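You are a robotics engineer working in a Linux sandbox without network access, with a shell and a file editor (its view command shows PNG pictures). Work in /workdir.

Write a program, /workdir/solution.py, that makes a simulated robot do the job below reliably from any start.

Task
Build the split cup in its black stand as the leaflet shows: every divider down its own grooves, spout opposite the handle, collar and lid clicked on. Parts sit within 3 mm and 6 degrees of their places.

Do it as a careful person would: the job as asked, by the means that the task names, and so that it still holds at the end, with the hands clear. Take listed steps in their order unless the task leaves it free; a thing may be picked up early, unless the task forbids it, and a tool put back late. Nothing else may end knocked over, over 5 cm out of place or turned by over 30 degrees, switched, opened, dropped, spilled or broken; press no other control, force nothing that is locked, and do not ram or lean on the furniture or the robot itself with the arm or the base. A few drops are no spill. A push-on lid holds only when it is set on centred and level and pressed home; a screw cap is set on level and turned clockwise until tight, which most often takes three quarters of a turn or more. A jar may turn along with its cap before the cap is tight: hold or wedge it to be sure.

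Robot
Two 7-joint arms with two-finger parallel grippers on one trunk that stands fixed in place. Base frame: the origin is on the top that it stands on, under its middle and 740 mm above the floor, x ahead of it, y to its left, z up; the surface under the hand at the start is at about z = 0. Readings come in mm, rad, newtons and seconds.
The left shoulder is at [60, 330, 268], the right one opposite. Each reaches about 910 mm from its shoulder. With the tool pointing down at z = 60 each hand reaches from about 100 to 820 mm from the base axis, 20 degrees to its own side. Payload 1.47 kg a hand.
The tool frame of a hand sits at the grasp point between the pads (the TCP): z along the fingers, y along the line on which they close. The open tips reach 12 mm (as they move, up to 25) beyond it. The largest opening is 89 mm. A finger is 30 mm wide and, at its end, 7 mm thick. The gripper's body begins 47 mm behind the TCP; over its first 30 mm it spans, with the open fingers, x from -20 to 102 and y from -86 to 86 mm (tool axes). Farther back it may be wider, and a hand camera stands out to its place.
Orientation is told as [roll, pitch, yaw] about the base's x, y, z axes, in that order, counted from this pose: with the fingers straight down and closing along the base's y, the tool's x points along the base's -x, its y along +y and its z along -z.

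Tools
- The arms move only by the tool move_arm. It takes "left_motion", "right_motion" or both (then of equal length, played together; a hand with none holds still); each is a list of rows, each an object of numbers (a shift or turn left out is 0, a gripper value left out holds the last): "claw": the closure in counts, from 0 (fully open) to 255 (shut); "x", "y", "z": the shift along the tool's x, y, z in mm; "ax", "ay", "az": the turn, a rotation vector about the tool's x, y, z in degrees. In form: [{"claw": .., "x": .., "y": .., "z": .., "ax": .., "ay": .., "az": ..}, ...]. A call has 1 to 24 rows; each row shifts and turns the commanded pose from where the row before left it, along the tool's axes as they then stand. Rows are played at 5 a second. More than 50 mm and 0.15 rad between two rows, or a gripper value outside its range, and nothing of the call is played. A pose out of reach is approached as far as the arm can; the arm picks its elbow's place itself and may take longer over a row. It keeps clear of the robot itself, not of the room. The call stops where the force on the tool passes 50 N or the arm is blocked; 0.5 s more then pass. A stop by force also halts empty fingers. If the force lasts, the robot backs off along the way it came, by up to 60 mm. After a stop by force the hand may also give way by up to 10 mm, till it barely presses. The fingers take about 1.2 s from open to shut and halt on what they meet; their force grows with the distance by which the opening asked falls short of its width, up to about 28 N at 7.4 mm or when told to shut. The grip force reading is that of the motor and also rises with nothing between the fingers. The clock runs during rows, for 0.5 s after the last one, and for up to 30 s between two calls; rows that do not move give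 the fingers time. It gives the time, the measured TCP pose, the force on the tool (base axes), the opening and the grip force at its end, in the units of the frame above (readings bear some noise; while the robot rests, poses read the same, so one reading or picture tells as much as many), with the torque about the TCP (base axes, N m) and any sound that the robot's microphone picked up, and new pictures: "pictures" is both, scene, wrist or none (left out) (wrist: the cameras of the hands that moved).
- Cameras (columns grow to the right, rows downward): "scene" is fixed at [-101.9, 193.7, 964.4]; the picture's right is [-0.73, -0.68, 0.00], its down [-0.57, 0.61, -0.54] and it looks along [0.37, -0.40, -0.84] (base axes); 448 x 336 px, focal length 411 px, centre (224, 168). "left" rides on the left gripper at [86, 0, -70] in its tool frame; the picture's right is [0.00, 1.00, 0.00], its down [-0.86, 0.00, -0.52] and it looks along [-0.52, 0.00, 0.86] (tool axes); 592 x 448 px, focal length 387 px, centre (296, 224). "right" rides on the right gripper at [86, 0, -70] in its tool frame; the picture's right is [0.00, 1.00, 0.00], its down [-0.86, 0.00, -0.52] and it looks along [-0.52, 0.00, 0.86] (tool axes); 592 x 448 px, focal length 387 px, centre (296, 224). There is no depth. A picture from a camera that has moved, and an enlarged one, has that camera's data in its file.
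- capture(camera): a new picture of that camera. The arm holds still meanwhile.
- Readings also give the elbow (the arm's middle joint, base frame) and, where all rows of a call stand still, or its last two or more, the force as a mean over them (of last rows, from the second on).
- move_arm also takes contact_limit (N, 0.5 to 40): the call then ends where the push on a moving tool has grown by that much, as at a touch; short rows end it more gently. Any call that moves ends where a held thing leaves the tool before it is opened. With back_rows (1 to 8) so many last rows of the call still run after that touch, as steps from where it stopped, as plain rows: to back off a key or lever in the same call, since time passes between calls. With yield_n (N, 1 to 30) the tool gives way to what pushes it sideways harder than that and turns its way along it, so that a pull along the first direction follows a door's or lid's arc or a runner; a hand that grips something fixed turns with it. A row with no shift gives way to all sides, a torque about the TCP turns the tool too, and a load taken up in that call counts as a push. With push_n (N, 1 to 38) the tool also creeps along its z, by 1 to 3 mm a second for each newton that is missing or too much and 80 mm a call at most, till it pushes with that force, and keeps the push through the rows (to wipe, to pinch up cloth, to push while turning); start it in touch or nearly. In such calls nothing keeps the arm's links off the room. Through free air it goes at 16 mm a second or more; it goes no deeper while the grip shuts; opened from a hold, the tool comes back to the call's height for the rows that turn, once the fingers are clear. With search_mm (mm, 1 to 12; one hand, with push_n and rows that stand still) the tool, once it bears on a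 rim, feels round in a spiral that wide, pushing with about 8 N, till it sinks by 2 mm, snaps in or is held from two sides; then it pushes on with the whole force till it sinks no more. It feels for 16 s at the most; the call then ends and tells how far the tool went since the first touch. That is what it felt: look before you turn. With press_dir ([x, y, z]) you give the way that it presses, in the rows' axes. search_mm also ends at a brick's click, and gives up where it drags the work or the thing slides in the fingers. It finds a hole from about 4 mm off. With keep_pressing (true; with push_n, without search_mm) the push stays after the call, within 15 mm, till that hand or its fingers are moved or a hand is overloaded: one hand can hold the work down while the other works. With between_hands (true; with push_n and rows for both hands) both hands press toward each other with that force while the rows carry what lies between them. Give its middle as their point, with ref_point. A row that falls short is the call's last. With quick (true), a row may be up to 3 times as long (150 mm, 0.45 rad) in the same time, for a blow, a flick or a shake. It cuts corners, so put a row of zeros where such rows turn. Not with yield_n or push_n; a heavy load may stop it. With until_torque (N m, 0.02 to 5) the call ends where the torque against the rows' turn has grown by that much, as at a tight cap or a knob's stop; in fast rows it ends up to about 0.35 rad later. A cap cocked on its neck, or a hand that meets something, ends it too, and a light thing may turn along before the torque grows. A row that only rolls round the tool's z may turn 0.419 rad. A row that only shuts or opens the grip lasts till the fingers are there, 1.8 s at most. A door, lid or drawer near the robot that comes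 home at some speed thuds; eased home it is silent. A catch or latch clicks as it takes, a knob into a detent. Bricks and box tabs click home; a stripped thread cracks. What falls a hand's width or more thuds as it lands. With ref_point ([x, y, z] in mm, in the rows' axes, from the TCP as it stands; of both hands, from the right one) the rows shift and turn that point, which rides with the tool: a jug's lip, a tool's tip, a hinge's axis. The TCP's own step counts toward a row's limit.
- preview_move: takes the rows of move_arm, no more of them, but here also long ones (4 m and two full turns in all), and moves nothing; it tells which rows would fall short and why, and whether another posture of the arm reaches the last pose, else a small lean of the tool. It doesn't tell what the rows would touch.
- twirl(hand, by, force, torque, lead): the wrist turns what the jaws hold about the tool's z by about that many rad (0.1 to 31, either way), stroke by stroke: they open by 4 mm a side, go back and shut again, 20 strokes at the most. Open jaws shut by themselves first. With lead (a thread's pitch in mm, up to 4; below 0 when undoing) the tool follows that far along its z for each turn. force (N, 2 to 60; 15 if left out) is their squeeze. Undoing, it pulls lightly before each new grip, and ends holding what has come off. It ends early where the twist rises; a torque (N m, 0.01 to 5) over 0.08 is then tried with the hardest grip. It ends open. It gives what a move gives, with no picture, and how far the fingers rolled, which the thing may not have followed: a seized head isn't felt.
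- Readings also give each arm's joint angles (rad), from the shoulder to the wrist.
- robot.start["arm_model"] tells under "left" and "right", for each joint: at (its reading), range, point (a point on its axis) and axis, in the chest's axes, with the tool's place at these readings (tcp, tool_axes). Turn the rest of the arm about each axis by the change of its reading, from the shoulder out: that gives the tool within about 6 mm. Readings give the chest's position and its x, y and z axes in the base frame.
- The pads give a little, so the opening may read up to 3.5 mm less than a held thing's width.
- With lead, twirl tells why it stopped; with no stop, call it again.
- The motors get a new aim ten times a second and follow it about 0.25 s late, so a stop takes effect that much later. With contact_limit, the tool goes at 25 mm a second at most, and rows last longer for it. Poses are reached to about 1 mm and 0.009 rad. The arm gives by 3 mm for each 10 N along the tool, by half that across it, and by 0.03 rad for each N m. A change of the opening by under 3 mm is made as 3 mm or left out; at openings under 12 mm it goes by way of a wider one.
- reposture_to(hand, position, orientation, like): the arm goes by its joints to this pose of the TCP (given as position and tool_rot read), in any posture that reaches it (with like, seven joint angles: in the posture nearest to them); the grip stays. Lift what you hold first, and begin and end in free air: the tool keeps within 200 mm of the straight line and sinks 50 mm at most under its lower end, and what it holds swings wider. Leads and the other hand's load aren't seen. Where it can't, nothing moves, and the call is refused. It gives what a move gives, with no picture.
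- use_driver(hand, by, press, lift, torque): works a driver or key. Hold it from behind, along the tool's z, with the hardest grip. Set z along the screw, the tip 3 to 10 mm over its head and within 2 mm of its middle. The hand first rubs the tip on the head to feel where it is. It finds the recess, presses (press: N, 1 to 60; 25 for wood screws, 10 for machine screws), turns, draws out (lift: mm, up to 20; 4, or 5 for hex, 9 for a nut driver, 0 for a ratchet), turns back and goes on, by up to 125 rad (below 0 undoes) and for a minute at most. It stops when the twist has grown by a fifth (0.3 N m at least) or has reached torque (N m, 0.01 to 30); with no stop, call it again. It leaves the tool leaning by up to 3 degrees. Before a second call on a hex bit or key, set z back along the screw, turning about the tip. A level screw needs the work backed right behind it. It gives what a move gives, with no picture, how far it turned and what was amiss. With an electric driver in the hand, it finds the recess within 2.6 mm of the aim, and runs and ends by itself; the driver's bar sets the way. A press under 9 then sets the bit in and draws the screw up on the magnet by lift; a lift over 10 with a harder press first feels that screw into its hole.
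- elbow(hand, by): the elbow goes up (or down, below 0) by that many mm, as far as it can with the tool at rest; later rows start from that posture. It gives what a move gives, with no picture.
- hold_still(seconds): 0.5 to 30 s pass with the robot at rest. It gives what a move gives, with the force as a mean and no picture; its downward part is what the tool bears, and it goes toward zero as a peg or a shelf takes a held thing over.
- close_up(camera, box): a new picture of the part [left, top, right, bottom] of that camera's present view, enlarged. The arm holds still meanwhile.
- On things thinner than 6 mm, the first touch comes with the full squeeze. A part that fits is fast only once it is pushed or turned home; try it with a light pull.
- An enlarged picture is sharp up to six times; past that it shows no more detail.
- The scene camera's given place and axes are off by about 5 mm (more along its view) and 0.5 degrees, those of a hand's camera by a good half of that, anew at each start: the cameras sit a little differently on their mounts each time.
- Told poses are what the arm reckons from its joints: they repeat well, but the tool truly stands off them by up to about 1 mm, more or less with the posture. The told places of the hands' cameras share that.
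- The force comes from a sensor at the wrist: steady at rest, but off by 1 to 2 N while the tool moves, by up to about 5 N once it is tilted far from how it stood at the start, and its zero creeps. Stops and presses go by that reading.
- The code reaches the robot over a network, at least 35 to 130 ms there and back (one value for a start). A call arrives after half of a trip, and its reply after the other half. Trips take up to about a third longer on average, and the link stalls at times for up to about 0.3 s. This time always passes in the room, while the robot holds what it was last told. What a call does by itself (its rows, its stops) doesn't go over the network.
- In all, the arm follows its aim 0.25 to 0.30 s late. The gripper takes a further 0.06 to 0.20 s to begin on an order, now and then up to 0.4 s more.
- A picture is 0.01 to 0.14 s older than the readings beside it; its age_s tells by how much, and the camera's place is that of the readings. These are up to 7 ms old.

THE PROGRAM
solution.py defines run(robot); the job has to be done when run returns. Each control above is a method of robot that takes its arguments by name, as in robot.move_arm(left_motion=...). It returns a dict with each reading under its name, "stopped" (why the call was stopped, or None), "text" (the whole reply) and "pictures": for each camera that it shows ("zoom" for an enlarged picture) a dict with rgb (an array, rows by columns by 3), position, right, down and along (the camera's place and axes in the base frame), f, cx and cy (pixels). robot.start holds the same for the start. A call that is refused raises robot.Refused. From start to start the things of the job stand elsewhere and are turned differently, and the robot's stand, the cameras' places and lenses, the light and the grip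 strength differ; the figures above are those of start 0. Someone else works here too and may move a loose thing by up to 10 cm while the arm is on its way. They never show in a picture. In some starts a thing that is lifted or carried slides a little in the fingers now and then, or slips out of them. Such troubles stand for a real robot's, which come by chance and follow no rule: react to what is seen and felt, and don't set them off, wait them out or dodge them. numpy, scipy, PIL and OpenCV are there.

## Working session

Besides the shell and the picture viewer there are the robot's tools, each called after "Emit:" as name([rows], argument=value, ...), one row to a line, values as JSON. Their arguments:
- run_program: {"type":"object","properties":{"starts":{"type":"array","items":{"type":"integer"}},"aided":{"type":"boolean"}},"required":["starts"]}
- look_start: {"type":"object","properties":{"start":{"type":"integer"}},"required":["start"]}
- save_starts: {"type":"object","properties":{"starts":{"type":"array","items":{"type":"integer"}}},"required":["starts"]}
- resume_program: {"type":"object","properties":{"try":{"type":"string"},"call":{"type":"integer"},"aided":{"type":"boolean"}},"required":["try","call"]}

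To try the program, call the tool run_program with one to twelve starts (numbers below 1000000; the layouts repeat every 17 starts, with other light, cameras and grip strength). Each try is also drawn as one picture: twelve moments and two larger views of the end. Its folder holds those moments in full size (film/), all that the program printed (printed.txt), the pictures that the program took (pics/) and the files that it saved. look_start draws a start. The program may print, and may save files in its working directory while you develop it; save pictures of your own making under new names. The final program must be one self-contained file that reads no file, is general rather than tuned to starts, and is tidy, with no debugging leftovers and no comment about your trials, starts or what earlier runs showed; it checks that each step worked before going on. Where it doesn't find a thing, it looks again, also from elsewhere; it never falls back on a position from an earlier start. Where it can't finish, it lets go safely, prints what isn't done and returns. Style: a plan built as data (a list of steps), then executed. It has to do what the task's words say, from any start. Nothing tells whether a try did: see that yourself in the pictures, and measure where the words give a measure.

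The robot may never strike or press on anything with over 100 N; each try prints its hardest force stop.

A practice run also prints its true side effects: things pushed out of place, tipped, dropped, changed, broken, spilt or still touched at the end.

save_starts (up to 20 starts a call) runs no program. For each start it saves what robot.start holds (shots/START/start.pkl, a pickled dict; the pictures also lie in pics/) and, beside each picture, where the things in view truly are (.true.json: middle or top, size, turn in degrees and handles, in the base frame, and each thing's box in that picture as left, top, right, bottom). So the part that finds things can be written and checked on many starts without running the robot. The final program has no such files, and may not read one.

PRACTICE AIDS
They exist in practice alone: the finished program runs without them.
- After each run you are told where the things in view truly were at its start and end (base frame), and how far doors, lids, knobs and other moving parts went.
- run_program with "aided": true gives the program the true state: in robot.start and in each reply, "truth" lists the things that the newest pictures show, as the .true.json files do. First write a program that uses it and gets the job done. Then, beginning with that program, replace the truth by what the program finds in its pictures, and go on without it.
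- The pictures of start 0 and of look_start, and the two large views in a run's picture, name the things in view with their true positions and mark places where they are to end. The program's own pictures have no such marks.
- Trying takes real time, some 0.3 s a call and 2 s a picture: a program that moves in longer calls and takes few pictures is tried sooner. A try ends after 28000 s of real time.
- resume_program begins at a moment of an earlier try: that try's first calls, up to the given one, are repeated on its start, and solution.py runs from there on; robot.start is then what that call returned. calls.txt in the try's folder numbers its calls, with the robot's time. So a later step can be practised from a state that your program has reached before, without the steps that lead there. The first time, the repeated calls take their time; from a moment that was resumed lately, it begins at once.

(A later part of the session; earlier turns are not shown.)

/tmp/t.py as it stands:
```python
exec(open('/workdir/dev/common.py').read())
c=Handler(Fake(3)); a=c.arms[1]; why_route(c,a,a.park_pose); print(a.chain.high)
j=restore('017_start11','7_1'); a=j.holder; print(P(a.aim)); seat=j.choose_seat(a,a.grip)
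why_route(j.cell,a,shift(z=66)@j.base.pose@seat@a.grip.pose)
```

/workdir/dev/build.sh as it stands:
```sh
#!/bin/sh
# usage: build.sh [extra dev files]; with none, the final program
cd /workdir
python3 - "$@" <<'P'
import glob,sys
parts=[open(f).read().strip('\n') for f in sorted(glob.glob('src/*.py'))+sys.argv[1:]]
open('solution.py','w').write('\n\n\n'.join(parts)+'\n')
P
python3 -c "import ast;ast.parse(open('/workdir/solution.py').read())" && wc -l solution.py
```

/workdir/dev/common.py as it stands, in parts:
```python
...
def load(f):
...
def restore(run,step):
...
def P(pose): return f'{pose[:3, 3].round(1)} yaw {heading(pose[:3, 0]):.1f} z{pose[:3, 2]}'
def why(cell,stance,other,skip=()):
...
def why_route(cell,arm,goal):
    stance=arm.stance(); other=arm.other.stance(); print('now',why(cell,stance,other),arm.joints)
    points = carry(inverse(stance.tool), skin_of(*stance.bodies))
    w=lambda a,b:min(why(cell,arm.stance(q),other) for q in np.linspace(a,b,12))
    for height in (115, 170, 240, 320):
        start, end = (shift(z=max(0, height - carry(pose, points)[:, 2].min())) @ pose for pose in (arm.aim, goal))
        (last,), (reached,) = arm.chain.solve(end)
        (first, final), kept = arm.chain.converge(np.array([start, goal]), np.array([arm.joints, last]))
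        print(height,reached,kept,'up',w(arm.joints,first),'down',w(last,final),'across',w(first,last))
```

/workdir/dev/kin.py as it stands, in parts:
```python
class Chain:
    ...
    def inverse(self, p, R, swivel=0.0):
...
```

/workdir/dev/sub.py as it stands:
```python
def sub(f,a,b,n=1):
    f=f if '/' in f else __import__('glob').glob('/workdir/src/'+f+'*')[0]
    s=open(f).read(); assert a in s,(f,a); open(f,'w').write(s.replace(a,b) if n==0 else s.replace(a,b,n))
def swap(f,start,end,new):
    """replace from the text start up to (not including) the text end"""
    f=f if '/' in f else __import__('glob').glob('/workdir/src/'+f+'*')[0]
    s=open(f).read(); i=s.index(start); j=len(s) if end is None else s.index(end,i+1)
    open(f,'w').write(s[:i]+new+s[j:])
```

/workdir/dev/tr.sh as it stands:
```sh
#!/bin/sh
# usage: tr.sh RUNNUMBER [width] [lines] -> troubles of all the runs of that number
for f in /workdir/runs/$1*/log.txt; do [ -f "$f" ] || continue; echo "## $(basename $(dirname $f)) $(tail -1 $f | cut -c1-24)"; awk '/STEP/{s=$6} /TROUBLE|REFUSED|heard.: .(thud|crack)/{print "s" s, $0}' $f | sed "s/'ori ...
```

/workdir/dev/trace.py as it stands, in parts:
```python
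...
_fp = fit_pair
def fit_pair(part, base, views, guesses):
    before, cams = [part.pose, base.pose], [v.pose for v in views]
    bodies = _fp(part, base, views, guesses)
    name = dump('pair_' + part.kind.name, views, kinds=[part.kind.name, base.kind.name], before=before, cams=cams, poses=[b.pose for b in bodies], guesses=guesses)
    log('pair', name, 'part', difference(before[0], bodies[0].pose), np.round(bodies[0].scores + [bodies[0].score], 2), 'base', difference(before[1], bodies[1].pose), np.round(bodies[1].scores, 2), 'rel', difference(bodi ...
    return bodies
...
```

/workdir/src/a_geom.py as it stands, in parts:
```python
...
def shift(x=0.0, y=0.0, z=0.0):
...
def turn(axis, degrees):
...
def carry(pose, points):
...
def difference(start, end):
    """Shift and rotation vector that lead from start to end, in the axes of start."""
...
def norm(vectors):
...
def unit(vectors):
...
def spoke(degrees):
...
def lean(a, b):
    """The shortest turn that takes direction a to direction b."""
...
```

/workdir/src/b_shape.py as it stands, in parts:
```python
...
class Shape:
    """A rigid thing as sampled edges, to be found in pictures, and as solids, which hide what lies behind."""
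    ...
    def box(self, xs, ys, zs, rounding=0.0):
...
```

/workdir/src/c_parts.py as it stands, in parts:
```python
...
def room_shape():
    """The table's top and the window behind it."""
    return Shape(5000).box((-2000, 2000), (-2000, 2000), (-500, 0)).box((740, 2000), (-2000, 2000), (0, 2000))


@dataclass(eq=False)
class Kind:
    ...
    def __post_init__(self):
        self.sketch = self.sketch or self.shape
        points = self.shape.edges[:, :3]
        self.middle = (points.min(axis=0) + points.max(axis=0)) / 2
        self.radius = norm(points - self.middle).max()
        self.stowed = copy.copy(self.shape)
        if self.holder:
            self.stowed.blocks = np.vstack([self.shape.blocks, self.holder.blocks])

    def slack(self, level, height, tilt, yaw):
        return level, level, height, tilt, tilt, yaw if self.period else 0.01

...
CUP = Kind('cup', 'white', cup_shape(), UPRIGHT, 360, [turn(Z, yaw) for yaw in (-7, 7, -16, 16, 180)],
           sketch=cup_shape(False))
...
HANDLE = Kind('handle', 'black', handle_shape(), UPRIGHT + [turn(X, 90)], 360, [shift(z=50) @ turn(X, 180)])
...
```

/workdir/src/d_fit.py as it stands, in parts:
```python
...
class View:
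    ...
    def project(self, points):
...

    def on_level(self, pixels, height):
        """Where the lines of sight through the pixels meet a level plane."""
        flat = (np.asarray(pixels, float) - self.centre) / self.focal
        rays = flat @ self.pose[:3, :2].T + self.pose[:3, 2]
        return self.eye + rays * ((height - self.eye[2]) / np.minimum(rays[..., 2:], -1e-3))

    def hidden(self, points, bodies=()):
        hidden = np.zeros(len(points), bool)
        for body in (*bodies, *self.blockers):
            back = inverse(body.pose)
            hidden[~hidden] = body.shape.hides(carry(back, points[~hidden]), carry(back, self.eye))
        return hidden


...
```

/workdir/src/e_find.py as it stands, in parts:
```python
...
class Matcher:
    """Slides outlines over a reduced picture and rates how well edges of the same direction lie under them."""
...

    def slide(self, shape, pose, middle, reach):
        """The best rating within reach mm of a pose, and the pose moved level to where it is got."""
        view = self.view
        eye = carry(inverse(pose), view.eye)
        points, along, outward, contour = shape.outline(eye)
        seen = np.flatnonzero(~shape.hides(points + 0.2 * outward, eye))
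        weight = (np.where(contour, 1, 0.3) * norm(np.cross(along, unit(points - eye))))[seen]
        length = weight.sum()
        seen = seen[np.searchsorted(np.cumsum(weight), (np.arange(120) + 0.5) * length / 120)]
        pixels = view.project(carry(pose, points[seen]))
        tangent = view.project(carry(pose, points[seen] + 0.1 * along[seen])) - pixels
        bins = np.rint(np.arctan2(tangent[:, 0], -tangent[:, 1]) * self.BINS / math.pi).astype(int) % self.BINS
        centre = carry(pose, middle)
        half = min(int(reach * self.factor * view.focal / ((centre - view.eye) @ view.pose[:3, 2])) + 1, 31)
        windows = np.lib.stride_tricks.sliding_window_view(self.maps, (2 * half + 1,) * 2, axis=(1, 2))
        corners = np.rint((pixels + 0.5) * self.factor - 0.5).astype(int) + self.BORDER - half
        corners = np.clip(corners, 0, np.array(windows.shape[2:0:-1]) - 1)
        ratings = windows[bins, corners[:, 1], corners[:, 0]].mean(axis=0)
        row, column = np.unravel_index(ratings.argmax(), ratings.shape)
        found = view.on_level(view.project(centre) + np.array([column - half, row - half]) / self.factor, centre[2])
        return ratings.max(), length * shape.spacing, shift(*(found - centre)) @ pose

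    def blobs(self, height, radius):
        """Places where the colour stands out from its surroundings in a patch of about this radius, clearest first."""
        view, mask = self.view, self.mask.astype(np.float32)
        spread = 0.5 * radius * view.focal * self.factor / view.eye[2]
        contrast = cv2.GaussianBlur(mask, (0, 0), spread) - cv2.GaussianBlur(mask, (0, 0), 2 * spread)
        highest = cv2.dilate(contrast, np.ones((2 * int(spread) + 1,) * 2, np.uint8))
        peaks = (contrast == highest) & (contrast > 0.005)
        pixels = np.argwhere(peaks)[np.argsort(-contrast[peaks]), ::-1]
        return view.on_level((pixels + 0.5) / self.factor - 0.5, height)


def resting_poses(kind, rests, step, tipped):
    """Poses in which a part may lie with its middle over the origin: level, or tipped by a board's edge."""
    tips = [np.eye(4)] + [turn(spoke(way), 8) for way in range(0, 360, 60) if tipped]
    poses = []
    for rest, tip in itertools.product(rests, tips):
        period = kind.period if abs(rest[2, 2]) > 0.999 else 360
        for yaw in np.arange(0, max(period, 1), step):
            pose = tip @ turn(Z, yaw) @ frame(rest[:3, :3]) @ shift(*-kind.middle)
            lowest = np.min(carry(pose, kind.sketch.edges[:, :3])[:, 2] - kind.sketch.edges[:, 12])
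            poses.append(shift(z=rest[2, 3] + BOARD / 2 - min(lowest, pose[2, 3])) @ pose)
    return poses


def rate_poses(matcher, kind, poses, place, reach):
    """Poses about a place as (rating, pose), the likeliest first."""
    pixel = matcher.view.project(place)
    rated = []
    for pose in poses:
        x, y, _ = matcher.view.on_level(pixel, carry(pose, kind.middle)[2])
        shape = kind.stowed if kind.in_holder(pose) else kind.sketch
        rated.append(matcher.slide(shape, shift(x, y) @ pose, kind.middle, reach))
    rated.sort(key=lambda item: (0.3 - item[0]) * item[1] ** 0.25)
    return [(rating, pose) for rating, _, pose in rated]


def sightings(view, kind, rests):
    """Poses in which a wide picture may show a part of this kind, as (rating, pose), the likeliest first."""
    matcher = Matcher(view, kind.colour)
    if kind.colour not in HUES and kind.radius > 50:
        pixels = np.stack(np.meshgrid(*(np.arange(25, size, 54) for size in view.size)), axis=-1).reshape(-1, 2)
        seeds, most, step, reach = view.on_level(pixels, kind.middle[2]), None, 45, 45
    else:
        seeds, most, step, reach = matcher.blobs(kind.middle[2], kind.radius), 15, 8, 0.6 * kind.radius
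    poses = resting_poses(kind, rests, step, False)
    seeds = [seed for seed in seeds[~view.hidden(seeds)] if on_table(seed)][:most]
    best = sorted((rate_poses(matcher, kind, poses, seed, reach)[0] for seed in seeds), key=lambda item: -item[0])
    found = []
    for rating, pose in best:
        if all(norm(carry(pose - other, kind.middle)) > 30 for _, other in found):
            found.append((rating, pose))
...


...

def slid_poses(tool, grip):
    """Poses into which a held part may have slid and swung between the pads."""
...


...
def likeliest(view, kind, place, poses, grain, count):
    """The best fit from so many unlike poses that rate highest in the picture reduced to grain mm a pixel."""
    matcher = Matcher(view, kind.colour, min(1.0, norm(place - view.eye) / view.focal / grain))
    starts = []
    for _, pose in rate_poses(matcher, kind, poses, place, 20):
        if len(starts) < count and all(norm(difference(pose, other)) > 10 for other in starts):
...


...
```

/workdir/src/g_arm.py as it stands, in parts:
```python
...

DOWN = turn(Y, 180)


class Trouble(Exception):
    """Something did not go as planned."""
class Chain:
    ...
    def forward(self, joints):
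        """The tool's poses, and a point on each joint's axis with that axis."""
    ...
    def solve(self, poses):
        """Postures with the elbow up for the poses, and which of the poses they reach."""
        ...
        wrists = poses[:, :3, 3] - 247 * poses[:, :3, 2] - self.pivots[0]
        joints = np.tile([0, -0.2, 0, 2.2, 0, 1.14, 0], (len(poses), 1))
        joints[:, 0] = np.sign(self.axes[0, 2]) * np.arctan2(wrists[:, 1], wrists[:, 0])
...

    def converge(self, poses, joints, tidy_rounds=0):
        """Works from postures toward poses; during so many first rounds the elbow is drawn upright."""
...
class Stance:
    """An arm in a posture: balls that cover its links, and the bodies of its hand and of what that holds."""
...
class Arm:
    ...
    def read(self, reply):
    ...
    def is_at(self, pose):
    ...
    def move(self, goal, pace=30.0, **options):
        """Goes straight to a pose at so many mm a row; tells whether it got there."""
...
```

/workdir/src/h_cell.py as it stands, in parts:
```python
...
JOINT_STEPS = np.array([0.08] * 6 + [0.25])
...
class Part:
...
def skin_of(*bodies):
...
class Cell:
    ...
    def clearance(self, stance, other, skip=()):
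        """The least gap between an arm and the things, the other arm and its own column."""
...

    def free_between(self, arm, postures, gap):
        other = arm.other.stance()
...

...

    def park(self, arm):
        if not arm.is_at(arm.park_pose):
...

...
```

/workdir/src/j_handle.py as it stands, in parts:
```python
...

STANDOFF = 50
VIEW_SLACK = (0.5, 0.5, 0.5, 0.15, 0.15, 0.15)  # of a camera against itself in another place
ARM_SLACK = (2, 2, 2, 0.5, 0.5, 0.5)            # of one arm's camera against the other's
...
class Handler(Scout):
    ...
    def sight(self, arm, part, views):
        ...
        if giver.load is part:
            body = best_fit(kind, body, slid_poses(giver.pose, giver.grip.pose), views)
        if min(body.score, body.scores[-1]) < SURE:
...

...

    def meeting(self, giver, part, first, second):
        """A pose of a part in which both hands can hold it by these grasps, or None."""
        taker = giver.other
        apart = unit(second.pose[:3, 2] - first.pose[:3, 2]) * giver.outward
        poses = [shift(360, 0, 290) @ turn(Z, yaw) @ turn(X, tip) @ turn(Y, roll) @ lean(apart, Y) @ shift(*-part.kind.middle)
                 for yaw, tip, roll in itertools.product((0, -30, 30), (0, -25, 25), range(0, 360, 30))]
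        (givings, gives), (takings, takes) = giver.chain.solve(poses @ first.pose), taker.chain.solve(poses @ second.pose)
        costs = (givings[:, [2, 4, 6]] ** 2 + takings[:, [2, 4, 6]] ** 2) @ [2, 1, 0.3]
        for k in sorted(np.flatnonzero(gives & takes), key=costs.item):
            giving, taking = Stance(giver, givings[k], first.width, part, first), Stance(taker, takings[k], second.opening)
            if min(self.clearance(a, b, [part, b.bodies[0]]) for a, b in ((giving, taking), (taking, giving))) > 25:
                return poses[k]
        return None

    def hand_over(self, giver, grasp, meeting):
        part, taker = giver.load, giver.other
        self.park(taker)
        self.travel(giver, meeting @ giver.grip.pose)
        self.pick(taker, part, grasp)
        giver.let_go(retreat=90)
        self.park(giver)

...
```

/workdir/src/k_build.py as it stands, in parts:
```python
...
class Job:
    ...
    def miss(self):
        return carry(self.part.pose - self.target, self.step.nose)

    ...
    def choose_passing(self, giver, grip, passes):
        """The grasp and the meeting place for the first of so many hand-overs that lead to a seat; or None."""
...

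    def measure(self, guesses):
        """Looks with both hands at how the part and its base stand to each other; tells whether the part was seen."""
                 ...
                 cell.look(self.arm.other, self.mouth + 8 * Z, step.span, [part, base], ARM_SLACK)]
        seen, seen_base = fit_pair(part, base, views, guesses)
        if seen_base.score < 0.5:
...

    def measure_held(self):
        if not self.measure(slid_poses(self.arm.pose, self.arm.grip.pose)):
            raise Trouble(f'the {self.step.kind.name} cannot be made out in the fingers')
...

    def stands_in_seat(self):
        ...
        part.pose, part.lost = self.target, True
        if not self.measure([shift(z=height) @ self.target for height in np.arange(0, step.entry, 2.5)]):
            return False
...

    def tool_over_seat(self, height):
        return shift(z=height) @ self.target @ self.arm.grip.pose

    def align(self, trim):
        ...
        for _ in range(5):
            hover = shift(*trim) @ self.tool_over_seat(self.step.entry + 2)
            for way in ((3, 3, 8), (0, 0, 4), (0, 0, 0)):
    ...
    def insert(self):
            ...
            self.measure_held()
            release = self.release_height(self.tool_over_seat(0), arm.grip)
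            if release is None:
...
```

View /tmp/a.png

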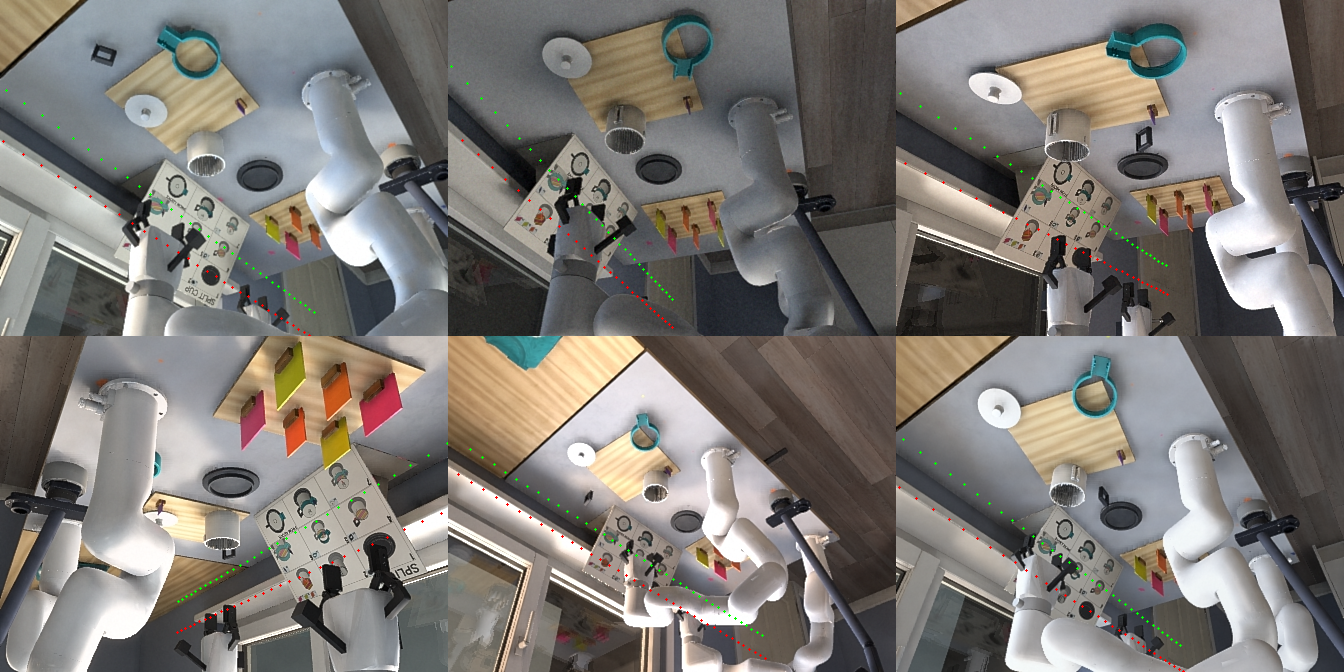

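```bash
cd /workdir; cat > /tmp/e.py <<'E'
exec(open('/workdir/dev/sub.py').read())
swap('c_','''    """The table's top and the window''','''@dataclass''','''    """The table's top, and the window behind it with its sill."""
    shape, across = Shape(5000), (-2000, 2000)
    return shape.box(across, across, (-500, 0)).box((740, 2000), across, (0, 2000)).box((680, 800), across, (100, 150))


''')
swap('h_',"    def free_between(","    def park(",'''    def can_swing(self, arm, start, end):
        other, count = arm.other.stance(), 2 + int(np.abs((end - start) / JOINT_STEPS).max())
        return all(self.clearance(arm.stance(joints), other) > 10 for joints in np.linspace(end, start, count))

    def exits(self, arm, pose, joints):
        """Poses in free air, with their postures, to which a hand can go straight from a pose."""
        stance, other = arm.stance(joints), arm.other.stance()
        tight = min(3, self.clearance(stance, other)) - 3
        lift = Z * max(0, FLIGHT_HEIGHT - skin_of(*stance.bodies)[:, 2].min())
        for way in EXITS + lift:
            poses = np.array([shift(*step) @ pose for step in np.linspace(way, 0, 1 + int(norm(way) / 15), False)])
            postures, reached = arm.chain.converge(poses, np.tile(joints, (len(poses), 1)))
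            gaps = (self.clearance(arm.stance(posture), other) for posture in postures)
            if reached.all() and next(gaps) > 12 and all(gap > tight for gap in gaps):
                yield poses[0], postures[0]

    def route(self, arm, goal):
        """A pose in free air near the hand, and the postures by which the arm swings from there to a goal; or None."""
        (final,), (reached,) = arm.chain.solve(goal)
        if not reached or self.clearance(arm.stance(final), arm.other.stance()) < 0:
            return None
        for count, vias in ((1, [[]]), (5, [[], *arm.waypoints[:, None]])):
            ends = (itertools.islice(self.exits(arm, *end), count) for end in ((arm.aim, arm.joints), (goal, final)))
            for via, (start, first), (_, last) in itertools.product(vias, *ends):
                if all(self.can_swing(arm, a, b) for a, b in zip([first, *via], [*via, last])):
                    return start, [*via, last]
        return None

    def travel(self, arm, goal, route=None):
        """Takes a hand up, across and down to a pose."""
        route = route or self.route(arm, goal)
        if route is None:
            raise Trouble(f'the {arm.side} arm finds no free way')
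        start, postures = route
        if not ((arm.is_at(start) or arm.move(start)) and all(map(arm.jump, postures))
                and (arm.is_at(goal) or arm.move(goal, contact_limit=8))):
            raise Trouble(f'the {arm.side} arm was stopped on its way')

''')
sub('h_',"MAST = ","FLIGHT_HEIGHT = 115\nEXITS = np.array([Z * rise for rise in (0, 55, 125, 205)]\n                 + [Z * rise + 90 * spoke(way) for rise in (0, 125) for way in range(0, 360, 45)])\nMAST = ")
swap('d_',"    def on_level(","    def hidden(",'''    def on_plane(self, pixels, point, normal=Z):
        """Where the lines of sight through the pixels meet a plane; far off, if they don't."""
        flat = (np.asarray(pixels, float) - self.centre) / self.focal
        rays = flat @ self.pose[:3, :2].T + self.pose[:3, 2]
        return self.eye + rays / np.maximum(rays @ normal / ((point - self.eye) @ normal), 1e-5)[..., None]

''')
sub('e_',"def slide(self, shape, pose, middle, reach):","def slide(self, shape, pose, middle, reach, normal=Z):")
sub('e_','"""The best rating within reach mm of a pose, and the pose moved level to where it is got."""','"""The best rating within reach mm of a pose, the outline\'s length, and the pose moved there in a plane."""')
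sub('e_',"""        found = view.on_level(view.project(centre) + np.array([column - half, row - half]) / self.factor, centre[2])
        return ratings.max(), length * shape.spacing, shift(*(found - centre)) @ pose""","""        pixel = view.project(centre) + np.array([column - half, row - half]) / self.factor
        return ratings.max(), length * shape.spacing, shift(*(view.on_plane(pixel, centre, normal) - centre)) @ pose""")
sub('e_',"view.on_level((pixels + 0.5) / self.factor - 0.5, height)","view.on_plane((pixels + 0.5) / self.factor - 0.5, Z * height)")
sub('e_',"matcher.view.on_level(pixel, carry(pose, kind.middle)[2])","matcher.view.on_plane(pixel, carry(pose, kind.middle))")
sub('e_',"view.on_level(pixels, kind.middle[2])","view.on_plane(pixels, kind.middle)")
swap('e_',"def slid_poses(","def fit_pair(",'''def slid_poses(kind, pose, normal, views):
    """The likeliest poses into which a part may have slid and swung between pads that face along a normal."""
    middle = carry(pose, kind.middle)
    view = max(views, key=lambda view: abs(unit(middle - view.eye) @ normal))
    matcher = reduced_matcher(view, kind, middle, 1.0)
    swung = (shift(*middle) @ turn(normal, swing) @ shift(*-middle) @ pose for swing in range(-88, 89, 4))
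    rated = sorted((matcher.slide(kind.sketch, pose, kind.middle, 30, normal) for pose in swung), key=merit)
    for _, _, pose in rated[:10]:
        yield pose


''')
sub('e_',"def resting_poses(",'''def reduced_matcher(view, kind, place, grain):
    """A matcher whose pixels are grain mm wide at a place."""
    return Matcher(view, kind.colour, min(1.0, norm(place - view.eye) / view.focal / grain))


def merit(match):
    """Sorts a matcher's results; of two with the same rating, the longer outline comes first."""
    rating, length, _ = match
    return (0.3 - rating) * length ** 0.25


def resting_poses(''')
sub('e_',"""    rated.sort(key=lambda item: (0.3 - item[0]) * item[1] ** 0.25)
    return [(rating, pose) for rating, _, pose in rated]""","""    return [(rating, pose) for rating, _, pose in sorted(rated, key=merit)]""")
sub('e_',"""    matcher = Matcher(view, kind.colour, min(1.0, norm(place - view.eye) / view.focal / grain))
    starts = []
    for _, pose in rate_poses(matcher, kind""","""    starts = []
    for _, pose in rate_poses(reduced_matcher(view, kind, place, grain), kind""")
sub('j_',"slid_poses(giver.pose, giver.grip.pose)","slid_poses(kind, known, giver.pose[:3, 1], views)")
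sub('k_',"    def measure(self, guesses):","    def measure(self):")
sub('k_',"        seen, seen_base = fit_pair(","""        if self.holder:
            guesses = slid_poses(part.kind, part.pose, self.arm.pose[:3, 1], views)
        else:
            guesses = [shift(z=height) @ self.target for height in np.arange(0, step.entry, 2.5)]
        seen, seen_base = fit_pair(""")
sub('k_',"self.measure(slid_poses(self.arm.pose, self.arm.grip.pose))","self.measure()")
sub('k_',"self.measure([shift(z=height) @ self.target for height in np.arange(0, step.entry, 2.5)])","self.measure()")
sub('/workdir/dev/trace.py',", guesses=guesses)",", normal=_LAST['job'].holder and _LAST['job'].arm.pose[:3, 1])")
swap('/workdir/dev/common.py',"    points = carry(inverse(stance.tool)",None,'''    (final,),(ok,)=arm.chain.solve(goal); print('goal',ok,why(cell,arm.stance(final),other))
    print('exits',[len(list(cell.exits(arm,*e))) for e in ((arm.aim,arm.joints),(goal,final))]); t=time.time(); r=cell.route(arm,goal)
    print(r and (P(r[0]),len(r[1]),arm.chain.forward(np.array(r[1]))[0][-1,:3,3]),round(time.time()-t,1))
''')
E
python3 /tmp/e.py; grep -n on_level src/*; cat >> /tmp/t.py <<'E'
d=load(R+'017_start12/d051_pair_handle.pkl'); vs=d['views']
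for v,c in zip(vs,d['cams']): v.pose=c
part,base=Part(HANDLE,d['before'][0]),Part(CUP,d['before'][1]); t=time.time()
b,_=fit_pair(part,base,vs,slid_poses(HANDLE,part.pose,part.pose[:3,1],vs)); print(b.score,b.scores,difference(part.pose,b.pose),carry(b.pose,HANDLE.middle),time.time()-t)
E
python3 /tmp/t.py
```

```text
now (2.3, 'leaflet') [ 1.43 -0.58 -1.3   2.07 -0.59  1.3  -2.78]
goal True (232.8, 'leaflet')
exits [8, 20]
('[ 500.5 -376.   297.7] yaw 180.0 z[ 0.  0. -1.]', 1, array([ 200.56, -715.25,  330.  ])) 0.0
[2.99 2.   2.99 3.1  2.99 3.05 2.99]
[ 142.7 -245.7   99.5] yaw 54.3 z[-0.33 -0.46 -0.82]
now (13.0, 'arms') [1.21 0.38 0.14 2.07 0.99 0.48 1.43]
goal True (4.1, 'cup')
exits [8, 20]
('[ 232.7 -245.7  181.4] yaw 54.3 z[-0.33 -0.46 -0.82]', 1, array([ 432.7 , -168.93,  181.31])) 0.1
0.9305005652728972 [0.8389839689311889, 0.9708413996582046] [ 19.68   0.2  -23.06   0.28 -30.48  -0.37] [ 439.66 -167.97   93.53] 0.9746901988983154
```

```bash
cd /workdir; dev/build.sh dev/debug.py dev/trace.py
```

```text
1860 solution.py
```

Emit:
run_program(starts=[0,2,3,7,8,9,11,12], aided=true)

```text
start 0: the program ran to its end; ended at 654 s after 423 calls; force stops 0; side effects: none; picture: runs/018_start0/film.png
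truly, at the start (base frame, mm): cup stand middle [394.0, -205.0, 11.0], turned -26.0 degrees; split cup middle [197.0, -288.0, 40.0], turned 101.0 degrees; cup divider middle [449.0, 164.0, 47.0], turned -90.0 degrees; cup divider middle [269.0, 36.0, 47.0], turned -90.0 degrees; cup divider middle [269.0, 164.0, 47.0], turned -90.0 degrees; cup divider middle [449.0, 36.0, 47.0], turned -90.0 degrees; cup divider middle [359.0, 36.0, 47.0], turned -90.0 degrees; cup divider middle [359.0, 164.0, 47.0], turned -90.0 degrees; cup handle middle [325.0, -453.0, 34.0], turned 157.0 degrees; spout comb middle [220.0, -453.0, 26.0], turned 4.0 degrees; spout collar middle [264.0, -692.0, 20.0], turned 156.0 degrees; cup lid middle [493.0, -634.0, 23.0], turned 32.0 degrees; parts board middle [335.0, -535.0, 11.0], turned -86.0 degrees; parts board middle [358.0, 100.0, 14.0], turned -90.0 degrees; split cup leaflet middle [615.0, -217.0, 133.0], turned -93.0 degrees
truly, at the end (base frame, mm): cup stand middle [394.0, -205.0, 11.0], turned -26.0 degrees; split cup middle [399.0, -206.0, 52.0], turned 1.0 degrees; cup divider middle [395.0, -211.0, 54.0], turned 1.0 degrees; cup divider middle [395.0, -198.0, 54.0], turned 1.0 degrees; cup divider middle [395.0, -186.0, 54.0], turned 1.0 degrees; cup divider middle [395.0, -223.0, 54.0], turned 1.0 degrees; cup divider middle [395.0, -236.0, 54.0], turned 1.0 degrees; cup divider middle [394.0, -173.0, 54.0], turned 1.0 degrees; cup handle middle [469.0, -203.0, 55.0], turned 1.0 degrees; spout comb middle [322.0, -207.0, 112.0], turned -178.0 degrees; spout collar middle [377.0, -205.0, 100.0], turned 2.0 degrees; cup lid middle [395.0, -205.0, 124.0], turned 92.0 degrees; parts board middle [335.0, -535.0, 11.0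], turned -86.0 degrees

start 2: the program ran to its end; ended at 504 s after 337 calls; force stops 0; side effects: sc handle is still touched; picture: runs/018_start2/film.png
truly, at the start (base frame, mm): cup stand middle [375.0, -182.0, 11.0], turned -48.0 degrees; split cup middle [407.0, -422.0, 49.0], turned -51.0 degrees; cup divider middle [449.0, 164.0, 47.0], turned -90.0 degrees; cup divider middle [269.0, 36.0, 47.0], turned -90.0 degrees; cup divider middle [269.0, 164.0, 47.0], turned -90.0 degrees; cup divider middle [449.0, 36.0, 47.0], turned -90.0 degrees; cup divider middle [359.0, 36.0, 47.0], turned -90.0 degrees; cup divider middle [359.0, 164.0, 47.0], turned -90.0 degrees; cup handle middle [176.0, -359.0, 7.0], turned 44.0 degrees; spout comb middle [235.0, -410.0, 26.0], turned -13.0 degrees; spout collar middle [151.0, -601.0, 19.0], turned 43.0 degrees; cup lid middle [358.0, -660.0, 25.0], turned 72.0 degrees; split cup leaflet middle [620.0, -172.0, 133.0], turned -86.0 degrees; parts board middle [358.0, 100.0, 14.0], turned -90.0 degrees; parts board middle [322.0, -522.0, 11.0], turned -103.0 degrees
truly, at the end (base frame, mm): cup stand middle [375.0, -182.0, 11.0], turned -48.0 degrees; split cup middle [380.0, -184.0, 52.0], turned 3.0 degrees; cup divider middle [376.0, -189.0, 54.0], turned 3.0 degrees; cup divider middle [375.0, -176.0, 54.0], turned 3.0 degrees; cup divider middle [375.0, -164.0, 54.0], turned 3.0 degrees; cup divider middle [377.0, -201.0, 54.0], turned 3.0 degrees; cup divider middle [376.0, -213.0, 54.0], turned 3.0 degrees; cup divider middle [376.0, -151.0, 54.0], turned 3.0 degrees; cup handle middle [361.0, 2.0, 291.0], turned 30.0 degrees; spout comb middle [235.0, -410.0, 26.0], turned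 -13.0 degrees; cup lid middle [358.0, -660.0, 25.0], turned 72.0 degrees; parts board middle [358.0, 100.0, 14.0], turned -90.0 degrees; split cup leaflet middle [620.0, -172.0, 133.0], turned -86.0 degrees
        ^^^^^^^^^^^^^^^^^^^^^^^^^^^^^
RuntimeError: dev cap

start 3: the program ran to its end; ended at 663 s after 428 calls; force stops 0; side effects: none; picture: runs/018_start3/film.png
truly, at the start (base frame, mm): cup stand middle [383.0, -167.0, 11.0], turned -72.0 degrees; split cup middle [154.0, -120.0, 40.0], turned 121.0 degrees; cup divider middle [435.0, 270.0, 47.0], turned -87.0 degrees; cup divider middle [262.0, 133.0, 47.0], turned -87.0 degrees; cup divider middle [255.0, 260.0, 47.0], turned -87.0 degrees; cup divider middle [442.0, 142.0, 47.0], turned -87.0 degrees; cup divider middle [352.0, 137.0, 47.0], turned -87.0 degrees; cup divider middle [345.0, 265.0, 47.0], turned -87.0 degrees; cup handle middle [457.0, -461.0, 34.0], turned -136.0 degrees; spout comb middle [245.0, -370.0, 26.0], turned 0.0 degrees; spout collar middle [222.0, -571.0, 20.0], turned 81.0 degrees; cup lid middle [430.0, -600.0, 23.0], turned -132.0 degrees; parts board middle [347.0, 201.0, 14.0], turned -87.0 degrees; parts board middle [355.0, -460.0, 11.0], turned -90.0 degrees; split cup leaflet middle [629.0, -121.0, 133.0], turned -90.0 degrees
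truly, at the end (base frame, mm): cup stand middle [383.0, -167.0, 11.0], turned -72.0 degrees; split cup middle [388.0, -168.0, 52.0], turned 0.0 degrees; cup divider middle [385.0, -173.0, 54.0], turned 0.0 degrees; cup divider middle [385.0, -161.0, 54.0], turned 0.0 degrees; cup divider middle [385.0, -148.0, 54.0], turned 0.0 degrees; cup divider middle [385.0, -185.0, 54.0], turned 0.0 degrees; cup divider middle [385.0, -135.0, 54.0], turned 0.0 degrees; cup divider middle [385.0, -198.0, 54.0], turned 0.0 degrees; cup handle middle [458.0, -168.0, 55.0], turned 0.0 degrees; spout comb middle [312.0, -165.0, 112.0], turned 179.0 degrees; spout collar middle [366.0, -167.0, 100.0], turned -1.0 degrees; cup lid middle [384.0, -167.0, 124.0], turned -42.0 degrees; parts board middle [355.0, -460.0, 11.0], turned -90.0 degrees

start 7: the program ran to its end; ended at 718 s after 497 calls; force stops 0; side effects: none; picture: runs/018_start7/film.png
truly, at the start (base frame, mm): cup stand middle [365.0, 143.0, 11.0], turned 178.0 degrees; split cup middle [437.0, -49.0, 49.0], turned -78.0 degrees; cup divider middle [426.0, 571.0, 47.0], turned -86.0 degrees; cup divider middle [254.0, 432.0, 47.0], turned -86.0 degrees; cup divider middle [246.0, 560.0, 47.0], turned -86.0 degrees; cup divider middle [434.0, 443.0, 47.0], turned -86.0 degrees; cup divider middle [344.0, 438.0, 47.0], turned -86.0 degrees; cup divider middle [336.0, 565.0, 47.0], turned -86.0 degrees; cup handle middle [562.0, -239.0, 25.0], turned 66.0 degrees; spout comb middle [248.0, -30.0, 26.0], turned 0.0 degrees; spout collar middle [132.0, 121.0, 15.0], turned 97.0 degrees; cup lid middle [279.0, -123.0, 25.0], turned -86.0 degrees; parts board middle [339.0, 501.0, 14.0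], turned -86.0 degrees; parts board middle [358.0, -120.0, 11.0], turned -90.0 degrees; split cup leaflet middle [612.0, 203.0, 133.0], turned -89.0 degrees
truly, at the end (base frame, mm): cup stand middle [365.0, 143.0, 11.0], turned 178.0 degrees; split cup middle [370.0, 142.0, 52.0], turned -1.0 degrees; cup divider middle [365.0, 138.0, 54.0], turned 179.0 degrees; cup divider middle [366.0, 150.0, 54.0], turned 179.0 degrees; cup divider middle [366.0, 125.0, 54.0], turned 179.0 degrees; cup divider middle [366.0, 162.0, 54.0], turned 179.0 degrees; cup divider middle [366.0, 175.0, 54.0], turned 179.0 degrees; cup handle middle [439.0, 143.0, 55.0], turned -1.0 degrees; spout comb middle [293.0, 145.0, 112.0], turned -1.0 degrees; spout collar middle [348.0, 144.0, 100.0], turned -1.0 degrees; cup lid middle [366.0, 144.0, 124.0], turned -56.0 degrees; parts board middle [339.0, 501.0, 14.0], turned -86.0 degrees

start 8: the program ran to its end; ended at 772 s after 588 calls; force stops 0; side effects: none; picture: runs/018_start8/film.png
truly, at the start (base frame, mm): cup stand middle [373.0, -177.0, 11.0], turned -41.0 degrees; split cup middle [375.0, -395.0, 49.0], turned -135.0 degrees; cup divider middle [427.0, 156.0, 47.0], turned -93.0 degrees; cup divider middle [241.0, 38.0, 47.0], turned -93.0 degrees; cup divider middle [248.0, 166.0, 47.0], turned -93.0 degrees; cup divider middle [420.0, 28.0, 47.0], turned -93.0 degrees; cup divider middle [330.0, 33.0, 47.0], turned -93.0 degrees; cup handle middle [180.0, -411.0, 25.0], turned -96.0 degrees; spout comb middle [248.0, -430.0, 26.0], turned 0.0 degrees; spout collar middle [294.0, -616.0, 24.0], turned 16.0 degrees; cup lid middle [595.0, -520.0, 16.0], turned -111.0 degrees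; parts board middle [358.0, -520.0, 11.0], turned -90.0 degrees; split cup leaflet middle [618.0, -168.0, 133.0], turned -87.0 degrees; parts board middle [333.0, 97.0, 14.0], turned -93.0 degrees
truly, at the end (base frame, mm): cup stand middle [373.0, -177.0, 11.0], turned -41.0 degrees; split cup middle [378.0, -178.0, 52.0], turned 1.0 degrees; cup divider middle [374.0, -183.0, 54.0], turned 1.0 degrees; cup divider middle [374.0, -171.0, 54.0], turned 1.0 degrees; cup divider middle [375.0, -158.0, 54.0], turned 1.0 degrees; cup divider middle [375.0, -195.0, 54.0], turned 1.0 degrees; cup divider middle [375.0, -209.0, 54.0], turned 1.0 degrees; cup divider middle [375.0, -146.0, 54.0], turned 1.0 degrees; cup handle middle [448.0, -176.0, 55.0], turned 1.0 degrees; spout comb middle [301.0, -178.0, 112.0], turned -180.0 degrees; spout collar middle [356.0, -177.0, 100.0], turned 0.0 degrees; cup lid middle [374.0, -177.0, 124.0], turned 9.0 degrees; parts board middle [358.0, -520.0, 11.0], turned -90.0 degrees

start 9: the program ran to its end; ended at 713 s after 459 calls; force stops 0; side effects: none; picture: runs/018_start9/film.png
truly, at the start (base frame, mm): cup stand middle [379.0, 133.0, 11.0], turned -153.0 degrees; split cup middle [419.0, -84.0, 49.0], turned -85.0 degrees; cup divider middle [449.0, 564.0, 47.0], turned -90.0 degrees; cup divider middle [269.0, 436.0, 47.0], turned -90.0 degrees; cup divider middle [449.0, 436.0, 47.0], turned -90.0 degrees; cup divider middle [359.0, 436.0, 47.0], turned -90.0 degrees; cup divider middle [359.0, 564.0, 47.0], turned -90.0 degrees; cup handle middle [348.0, 258.0, 25.0], turned -178.0 degrees; spout comb middle [233.0, -42.0, 26.0], turned -7.0 degrees; spout collar middle [135.0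, 110.0, 15.0], turned -1.0 degrees; cup lid middle [422.0, -298.0, 23.0], turned 9.0 degrees; parts board middle [358.0, 500.0, 14.0], turned -90.0 degrees; split cup leaflet middle [603.0, 190.0, 133.0], turned -90.0 degrees; parts board middle [332.0, -144.0, 11.0], turned -97.0 degrees
truly, at the end (base frame, mm): cup stand middle [379.0, 133.0, 11.0], turned -153.0 degrees; split cup middle [384.0, 132.0, 52.0], turned 0.0 degrees; cup divider middle [380.0, 128.0, 54.0], turned 180.0 degrees; cup divider middle [379.0, 153.0, 54.0], turned 180.0 degrees; cup divider middle [380.0, 115.0, 54.0], turned 180.0 degrees; cup divider middle [380.0, 165.0, 54.0], turned 180.0 degrees; cup handle middle [453.0, 133.0, 55.0], turned 0.0 degrees; spout comb middle [307.0, 135.0, 112.0], turned -1.0 degrees; spout collar middle [362.0, 134.0, 100.0], turned -1.0 degrees; cup lid middle [380.0, 134.0, 124.0], turned 99.0 degrees; parts board middle [358.0, 500.0, 14.0], turned -90.0 degrees

start 11: the program ran to its end; ended at 632 s after 430 calls; force stops 0; side effects: none; picture: runs/018_start11/film.png
truly, at the start (base frame, mm): cup stand middle [358.0, -179.0, 11.0], turned 81.0 degrees; split cup middle [348.0, -410.0, 46.0], turned 39.0 degrees; cup divider middle [449.0, 164.0, 47.0], turned -90.0 degrees; cup divider middle [269.0, 36.0, 47.0], turned -90.0 degrees; cup divider middle [269.0, 164.0, 47.0], turned -90.0 degrees; cup divider middle [449.0, 36.0, 47.0], turned -90.0 degrees; cup divider middle [359.0, 36.0, 47.0], turned -90.0 degrees; cup divider middle [359.0, 164.0, 47.0], turned -90.0 degrees; cup handle middle [137.0, -254.0, 25.0], turned -35.0 degrees; spout collar middle [220.0, -676.0, 22.0], turned -139.0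 degrees; cup lid middle [422.0, -639.0, 25.0], turned 97.0 degrees; parts board middle [361.0, -568.0, 11.0], turned -86.0 degrees; split cup leaflet middle [620.0, -202.0, 133.0], turned -93.0 degrees; parts board middle [358.0, 100.0, 14.0], turned -90.0 degrees
truly, at the end (base frame, mm): cup stand middle [358.0, -179.0, 11.0], turned 81.0 degrees; split cup middle [363.0, -180.0, 52.0], turned -1.0 degrees; cup divider middle [360.0, -184.0, 54.0], turned -1.0 degrees; cup divider middle [359.0, -172.0, 54.0], turned -1.0 degrees; cup divider middle [360.0, -160.0, 54.0], turned -1.0 degrees; cup divider middle [359.0, -197.0, 54.0], turned -1.0 degrees; cup divider middle [360.0, -210.0, 54.0], turned -1.0 degrees; cup divider middle [361.0, -147.0, 54.0], turned -1.0 degrees; cup handle middle [433.0, -179.0, 55.0], turned -1.0 degrees; spout comb middle [286.0, -178.0, 112.0], turned 179.0 degrees; spout collar middle [341.0, -178.0, 100.0], turned -1.0 degrees; cup lid middle [359.0, -178.0, 124.0], turned 157.0 degrees; parts board middle [361.0, -568.0, 11.0], turned -86.0 degrees

start 12: the program ran to its end; ended at 690 s after 449 calls; force stops 0; side effects: none; picture: runs/018_start12/film.png
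truly, at the start (base frame, mm): cup stand middle [360.0, -168.0, 11.0], turned 121.0 degrees; split cup middle [408.0, -367.0, 46.0], turned 61.0 degrees; cup divider middle [442.0, 170.0, 47.0], turned -88.0 degrees; cup divider middle [446.0, 42.0, 47.0], turned -88.0 degrees; cup divider middle [356.0, 40.0, 47.0], turned -88.0 degrees; cup divider middle [352.0, 168.0, 47.0], turned -88.0 degrees; cup handle middle [408.0, -723.0, 25.0], turned 122.0 degrees; spout comb middle [248.0, -430.0, 26.0], turned 0.0 degrees; spout collar middle [252.0, -620.0, 24.0], turned 107.0 degrees; cup lid middle [450.0, -553.0, 25.0], turned -134.0 degrees; split cup leaflet middle [627.0, -178.0, 133.0], turned -89.0 degrees; parts board middle [353.0, 104.0, 14.0], turned -88.0 degrees; parts board middle [358.0, -520.0, 11.0], turned -90.0 degrees; second window handle middle [779.0, -543.0, 537.0], turned to 0.0 degrees (shut 0.0, open 90.0)
truly, at the end (base frame, mm): cup stand middle [360.0, -168.0, 11.0], turned 121.0 degrees; split cup middle [365.0, -169.0, 52.0], turned 1.0 degrees; cup divider middle [362.0, -173.0, 54.0], turned -179.0 degrees; cup divider middle [361.0, -161.0, 54.0], turned 1.0 degrees; cup divider middle [361.0, -149.0, 54.0], turned 1.0 degrees; cup divider middle [362.0, -136.0, 54.0], turned 1.0 degrees; cup handle middle [435.0, -166.0, 55.0], turned 1.0 degrees; spout comb middle [288.0, -168.0, 112.0], turned -180.0 degrees; spout collar middle [343.0, -167.0, 100.0], turned 1.0 degrees; cup lid middle [361.0, -167.0, 124.0], turned -74.0 degrees; parts board middle [358.0, -520.0, 11.0], turned -90.0 degrees
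truly, parts that move: second window handle turns from 0 (shut) to 90 (open) degrees: 0 at the start, 0 to 0 on the way, 0 at the end
```

```bash
cd /workdir; sh dev/tr.sh 018 150 8
```

```text
## 018_start0 [423 654s 675r] END
## 018_start11 [430 632s 643r] END
## 018_start12 [449 690s 706r] END
s3 [148] ('the pink divider slipped out of the fingers') <- fetch move mind_loads
## 018_start2 
s7 [282] ('the left arm finds no free way') <- hand_over pick travel
s7 [291] ('the left arm finds no free way') <- hand_over pick travel
s7 [300] ('the left arm finds no free way') <- hand_over pick travel
s7 [309] ('the left arm finds no free way') <- hand_over pick travel
s7 [318] ('the left arm finds no free way') <- hand_over pick travel
s7 [327] ('the left arm finds no free way') <- hand_over pick travel
s7 [336] ('the left arm finds no free way') <- hand_over pick travel
## 018_start3 [428 663s 656r] END
## 018_start7 [497 718s 729r] END
s0 [68] ('the cup slipped out of the fingers') <- fetch move mind_loads
## 018_start8 [588 772s 790r] END
s7 [413] ('the handle does not go in') <- insert
## 018_start9 [459 713s 700r] END
```

```bash
cd /workdir; cat > /tmp/t.py <<'E'
exec(open('/workdir/dev/common.py').read())
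j=restore('018_start2','7_1'); a=j.holder; g,m=j.choose_passing(a,a.grip,1); t=a.other; print(P(t.aim),t.opening)
why_route(j.cell,t,j.part.pose@g.pose@shift(z=-STANDOFF))
E
python3 /tmp/t.py; sed -n '/STEP 7/,/STEP 8/p' runs/018_start8/log.txt | grep " pair \|GRASP\|'pace': 1.5\|'pace': 2" | sed 's/ [0-9]*s [0-9]*r\]/]/; s/part \[[^]]*\]//; s/base \[[^]]*\]//; s/_pair_handle.pkl//; s/\] \[[^]]*\] f/] f/' | cut -c1-150
```

```text
[276.1  89.9 393. ] yaw -40.6 z[ 0.65 -0.66 -0.38] 33.7
now (107.5, 'handle') [ 0.82 -1.42  0.04  3.07 -0.03  0.31  0.12]
goal False (31.7, 'handle')
exits [18, 9]
None 0.0
[252] GRASP handle right 53 width 46 cost 20 [ 186.4 -411.7   64. ] yaw -5.7 z[-0.34  0.03 -0.94]
[274] pair d051  [0.98 0.95 0.96]  [0.77 0.91] rel [73.58 -0.11 83.16 -0.08  0.41 -0.4 ]
[291] pair d052  [0.97 0.96 0.96]  [0.85 0.91] rel [74.06  0.04 65.84  0.19 -0.1  -0.27]
[299] pair d053  [0.97 0.93 0.95]  [0.77 0.91] rel [73.35  0.07 66.08 -0.26  0.33  0.03]
[316] pair d054  [0.95 0.93 0.94]  [0.77 0.91] rel [73.46  1.04 66.1  -0.04 -0.07  0.03]
[327] pair d055  [0.96 0.92 0.95]  [0.75 0.89] rel [73.51  0.2  65.89  0.01 -0.07 -0.01]
[344] pair d056  [0.97 0.93 0.96]  [0.76 0.89] rel [73.95  0.41 65.89 -0.01 -0.07  0.07]
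[345]   right move [ 446.5 -169.7  138.2] err [ 1.41 -0.2   2.56] f [-0.6  0.   4.5] w 46.1 {'pace': 1.5}
[351] pair d057  [0.96 0.95 0.95]  [0.78 0.87] rel [73.93  0.43 66.51 -0.05 -0.07  0.02]
[352]   right move [ 446.5 -169.7  138. ] err [ 1.08 -0.39  2.88] f [-0.5 -0.4  4.4] w 46.1 {'pace': 1.5}
[370] pair d058  [0.97 0.93 0.96]  [0.74 0.77] rel [73.77  0.74 66.47 -0.31 -0.12  0.21]
[371]   right move [ 446.4 -169.8  137.6] err [1.72 0.01 3.25] f [-0.1 -0.5  6. ] w 46.1 {'pace': 1.5}
[389] pair d059  [0.96 0.91 0.95]  [0.78 0.89] rel [73.31  0.35 66.22  0.33  0.29 -0.2 ]
[406] pair d060  [0.97 0.94 0.96]  [0.75 0.91] rel [74.2  -0.1  66.45 -0.03 -0.05 -0.25]
[411] pair d061  [0.97 0.92 0.96]  [0.74 0.77] rel [73.8   1.09 66.62 -0.34 -0.05  0.13]
[412]   right move [ 446.  -168.8  137.4] err [ 2.28 -0.74  3.66] f [-0.3 -0.5  6.2] w 46.1 {'pace': 1.5}
[426] pair d062  [0.98 0.97 0.97]  [0.84 0.94] rel [74.28 -0.58 83.45  0.2  -0.32 -0.25]
[431] pair d063  [0.93 0.97 0.95]  [0.84 0.91] rel [73.53  0.17 66.21 -0.21  0.   -0.28]
[432]   right move [ 447.3 -170.   137.8] err [-0.19 -0.05 -0.23] f [0.3 0.1 0. ] w 46.1 {'pace': 1.5}
[433]   right move [ 447.3 -170.   121.4] err [0.51 0.15 0.58] f [ 0.3  0.3 -0.1] w 46.1 {'pace': 2, 'contact_limit': 5}
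[437] pair d064  [0.97 0.99 0.98]  [0.85 0.92] rel [72.73  0.   17.5  -0.1   1.32 -0.08]
```

```bash
cd /workdir; cat > /tmp/e.py <<'E'
exec(open('/workdir/dev/sub.py').read())
sub('k_',"""        return carry(self.part.pose - self.target, self.step.nose)""",'''        """How far the part's nose is from its seat, in the base's axes."""
        return carry(inverse(self.base.pose) @ self.part.pose - self.seat, self.step.nose)''')
sub('k_',"""    def tool_over_seat(self, height):
        return shift(z=height) @ self.target @ self.arm.grip.pose""","""    def tool_at(self, miss):
        return self.base.pose @ shift(*miss) @ self.seat @ self.arm.grip.pose""")
sub('k_',"shift(*trim) @ self.tool_over_seat(self.step.entry + 2)","self.tool_at(trim + Z * (self.step.entry + 2))")
sub('k_',"self.tool_over_seat(0)","self.tool_at(0 * Z)")
swap('j_',"    def meeting(","    def hand_over(",'''    def meeting(self, giver, part, first, second):
        """A pose of a part in which both hands can hold it by these grasps, and can back away from it; or None."""
        taker = giver.other
        level = lean((second.pose - first.pose)[:3, 2] * giver.outward, Y) @ shift(*-part.kind.middle)
        ways = itertools.product((200, 290), (0, -30, 30), (0, -25, 25), range(0, 360, 30))
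        poses = np.array([shift(400, 0, height) @ turn(Z, yaw) @ turn(X, tip) @ turn(Y, roll) @ level
                          for height, yaw, tip, roll in ways])
        holds = itertools.product((0, RETREAT + 20), ((giver, first), (taker, second)))
        postures, reached = zip(*(arm.chain.solve(poses @ grasp.pose @ shift(z=-back)) for back, (arm, grasp) in holds))
        costs = poses[:, 2, 3] / 90 + sum((joints - EASY_POSTURE) ** 2 @ [0, 0, 2, 1, 1, 0.3, 0.3] for joints in postures)
        for k in sorted(np.flatnonzero(np.all(reached, axis=0)), key=costs.item):
            pair = Stance(giver, postures[0][k], first.width, part, first), Stance(taker, postures[1][k], second.opening)
            if all(self.clearance(one, other, [part, other.bodies[0]]) > 30 for one, other in (pair, pair[::-1])):
                return poses[k]
        return None

''')
sub('j_',"STANDOFF = 50\n","STANDOFF, RETREAT = 50, 90\n")
sub('j_',"retreat=90","retreat=RETREAT")
sub('g_',"np.tile([0, -0.2, 0, 2.2, 0, 1.14, 0], ","np.tile(EASY_POSTURE, ")
sub('g_',"DOWN = turn(Y, 180)\n","DOWN = turn(Y, 180)\nEASY_POSTURE = np.array([0, -0.2, 0, 2.2, 0, 1.14, 0])\n")
E
python3 /tmp/e.py; echo "LAST_STEP=7; MAX_TRIES=3" > /tmp/l.py; python3 dev/resume.py 018_start2 7 /tmp/l.py
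```

```text
1897 solution.py
018_start2 call 261
```

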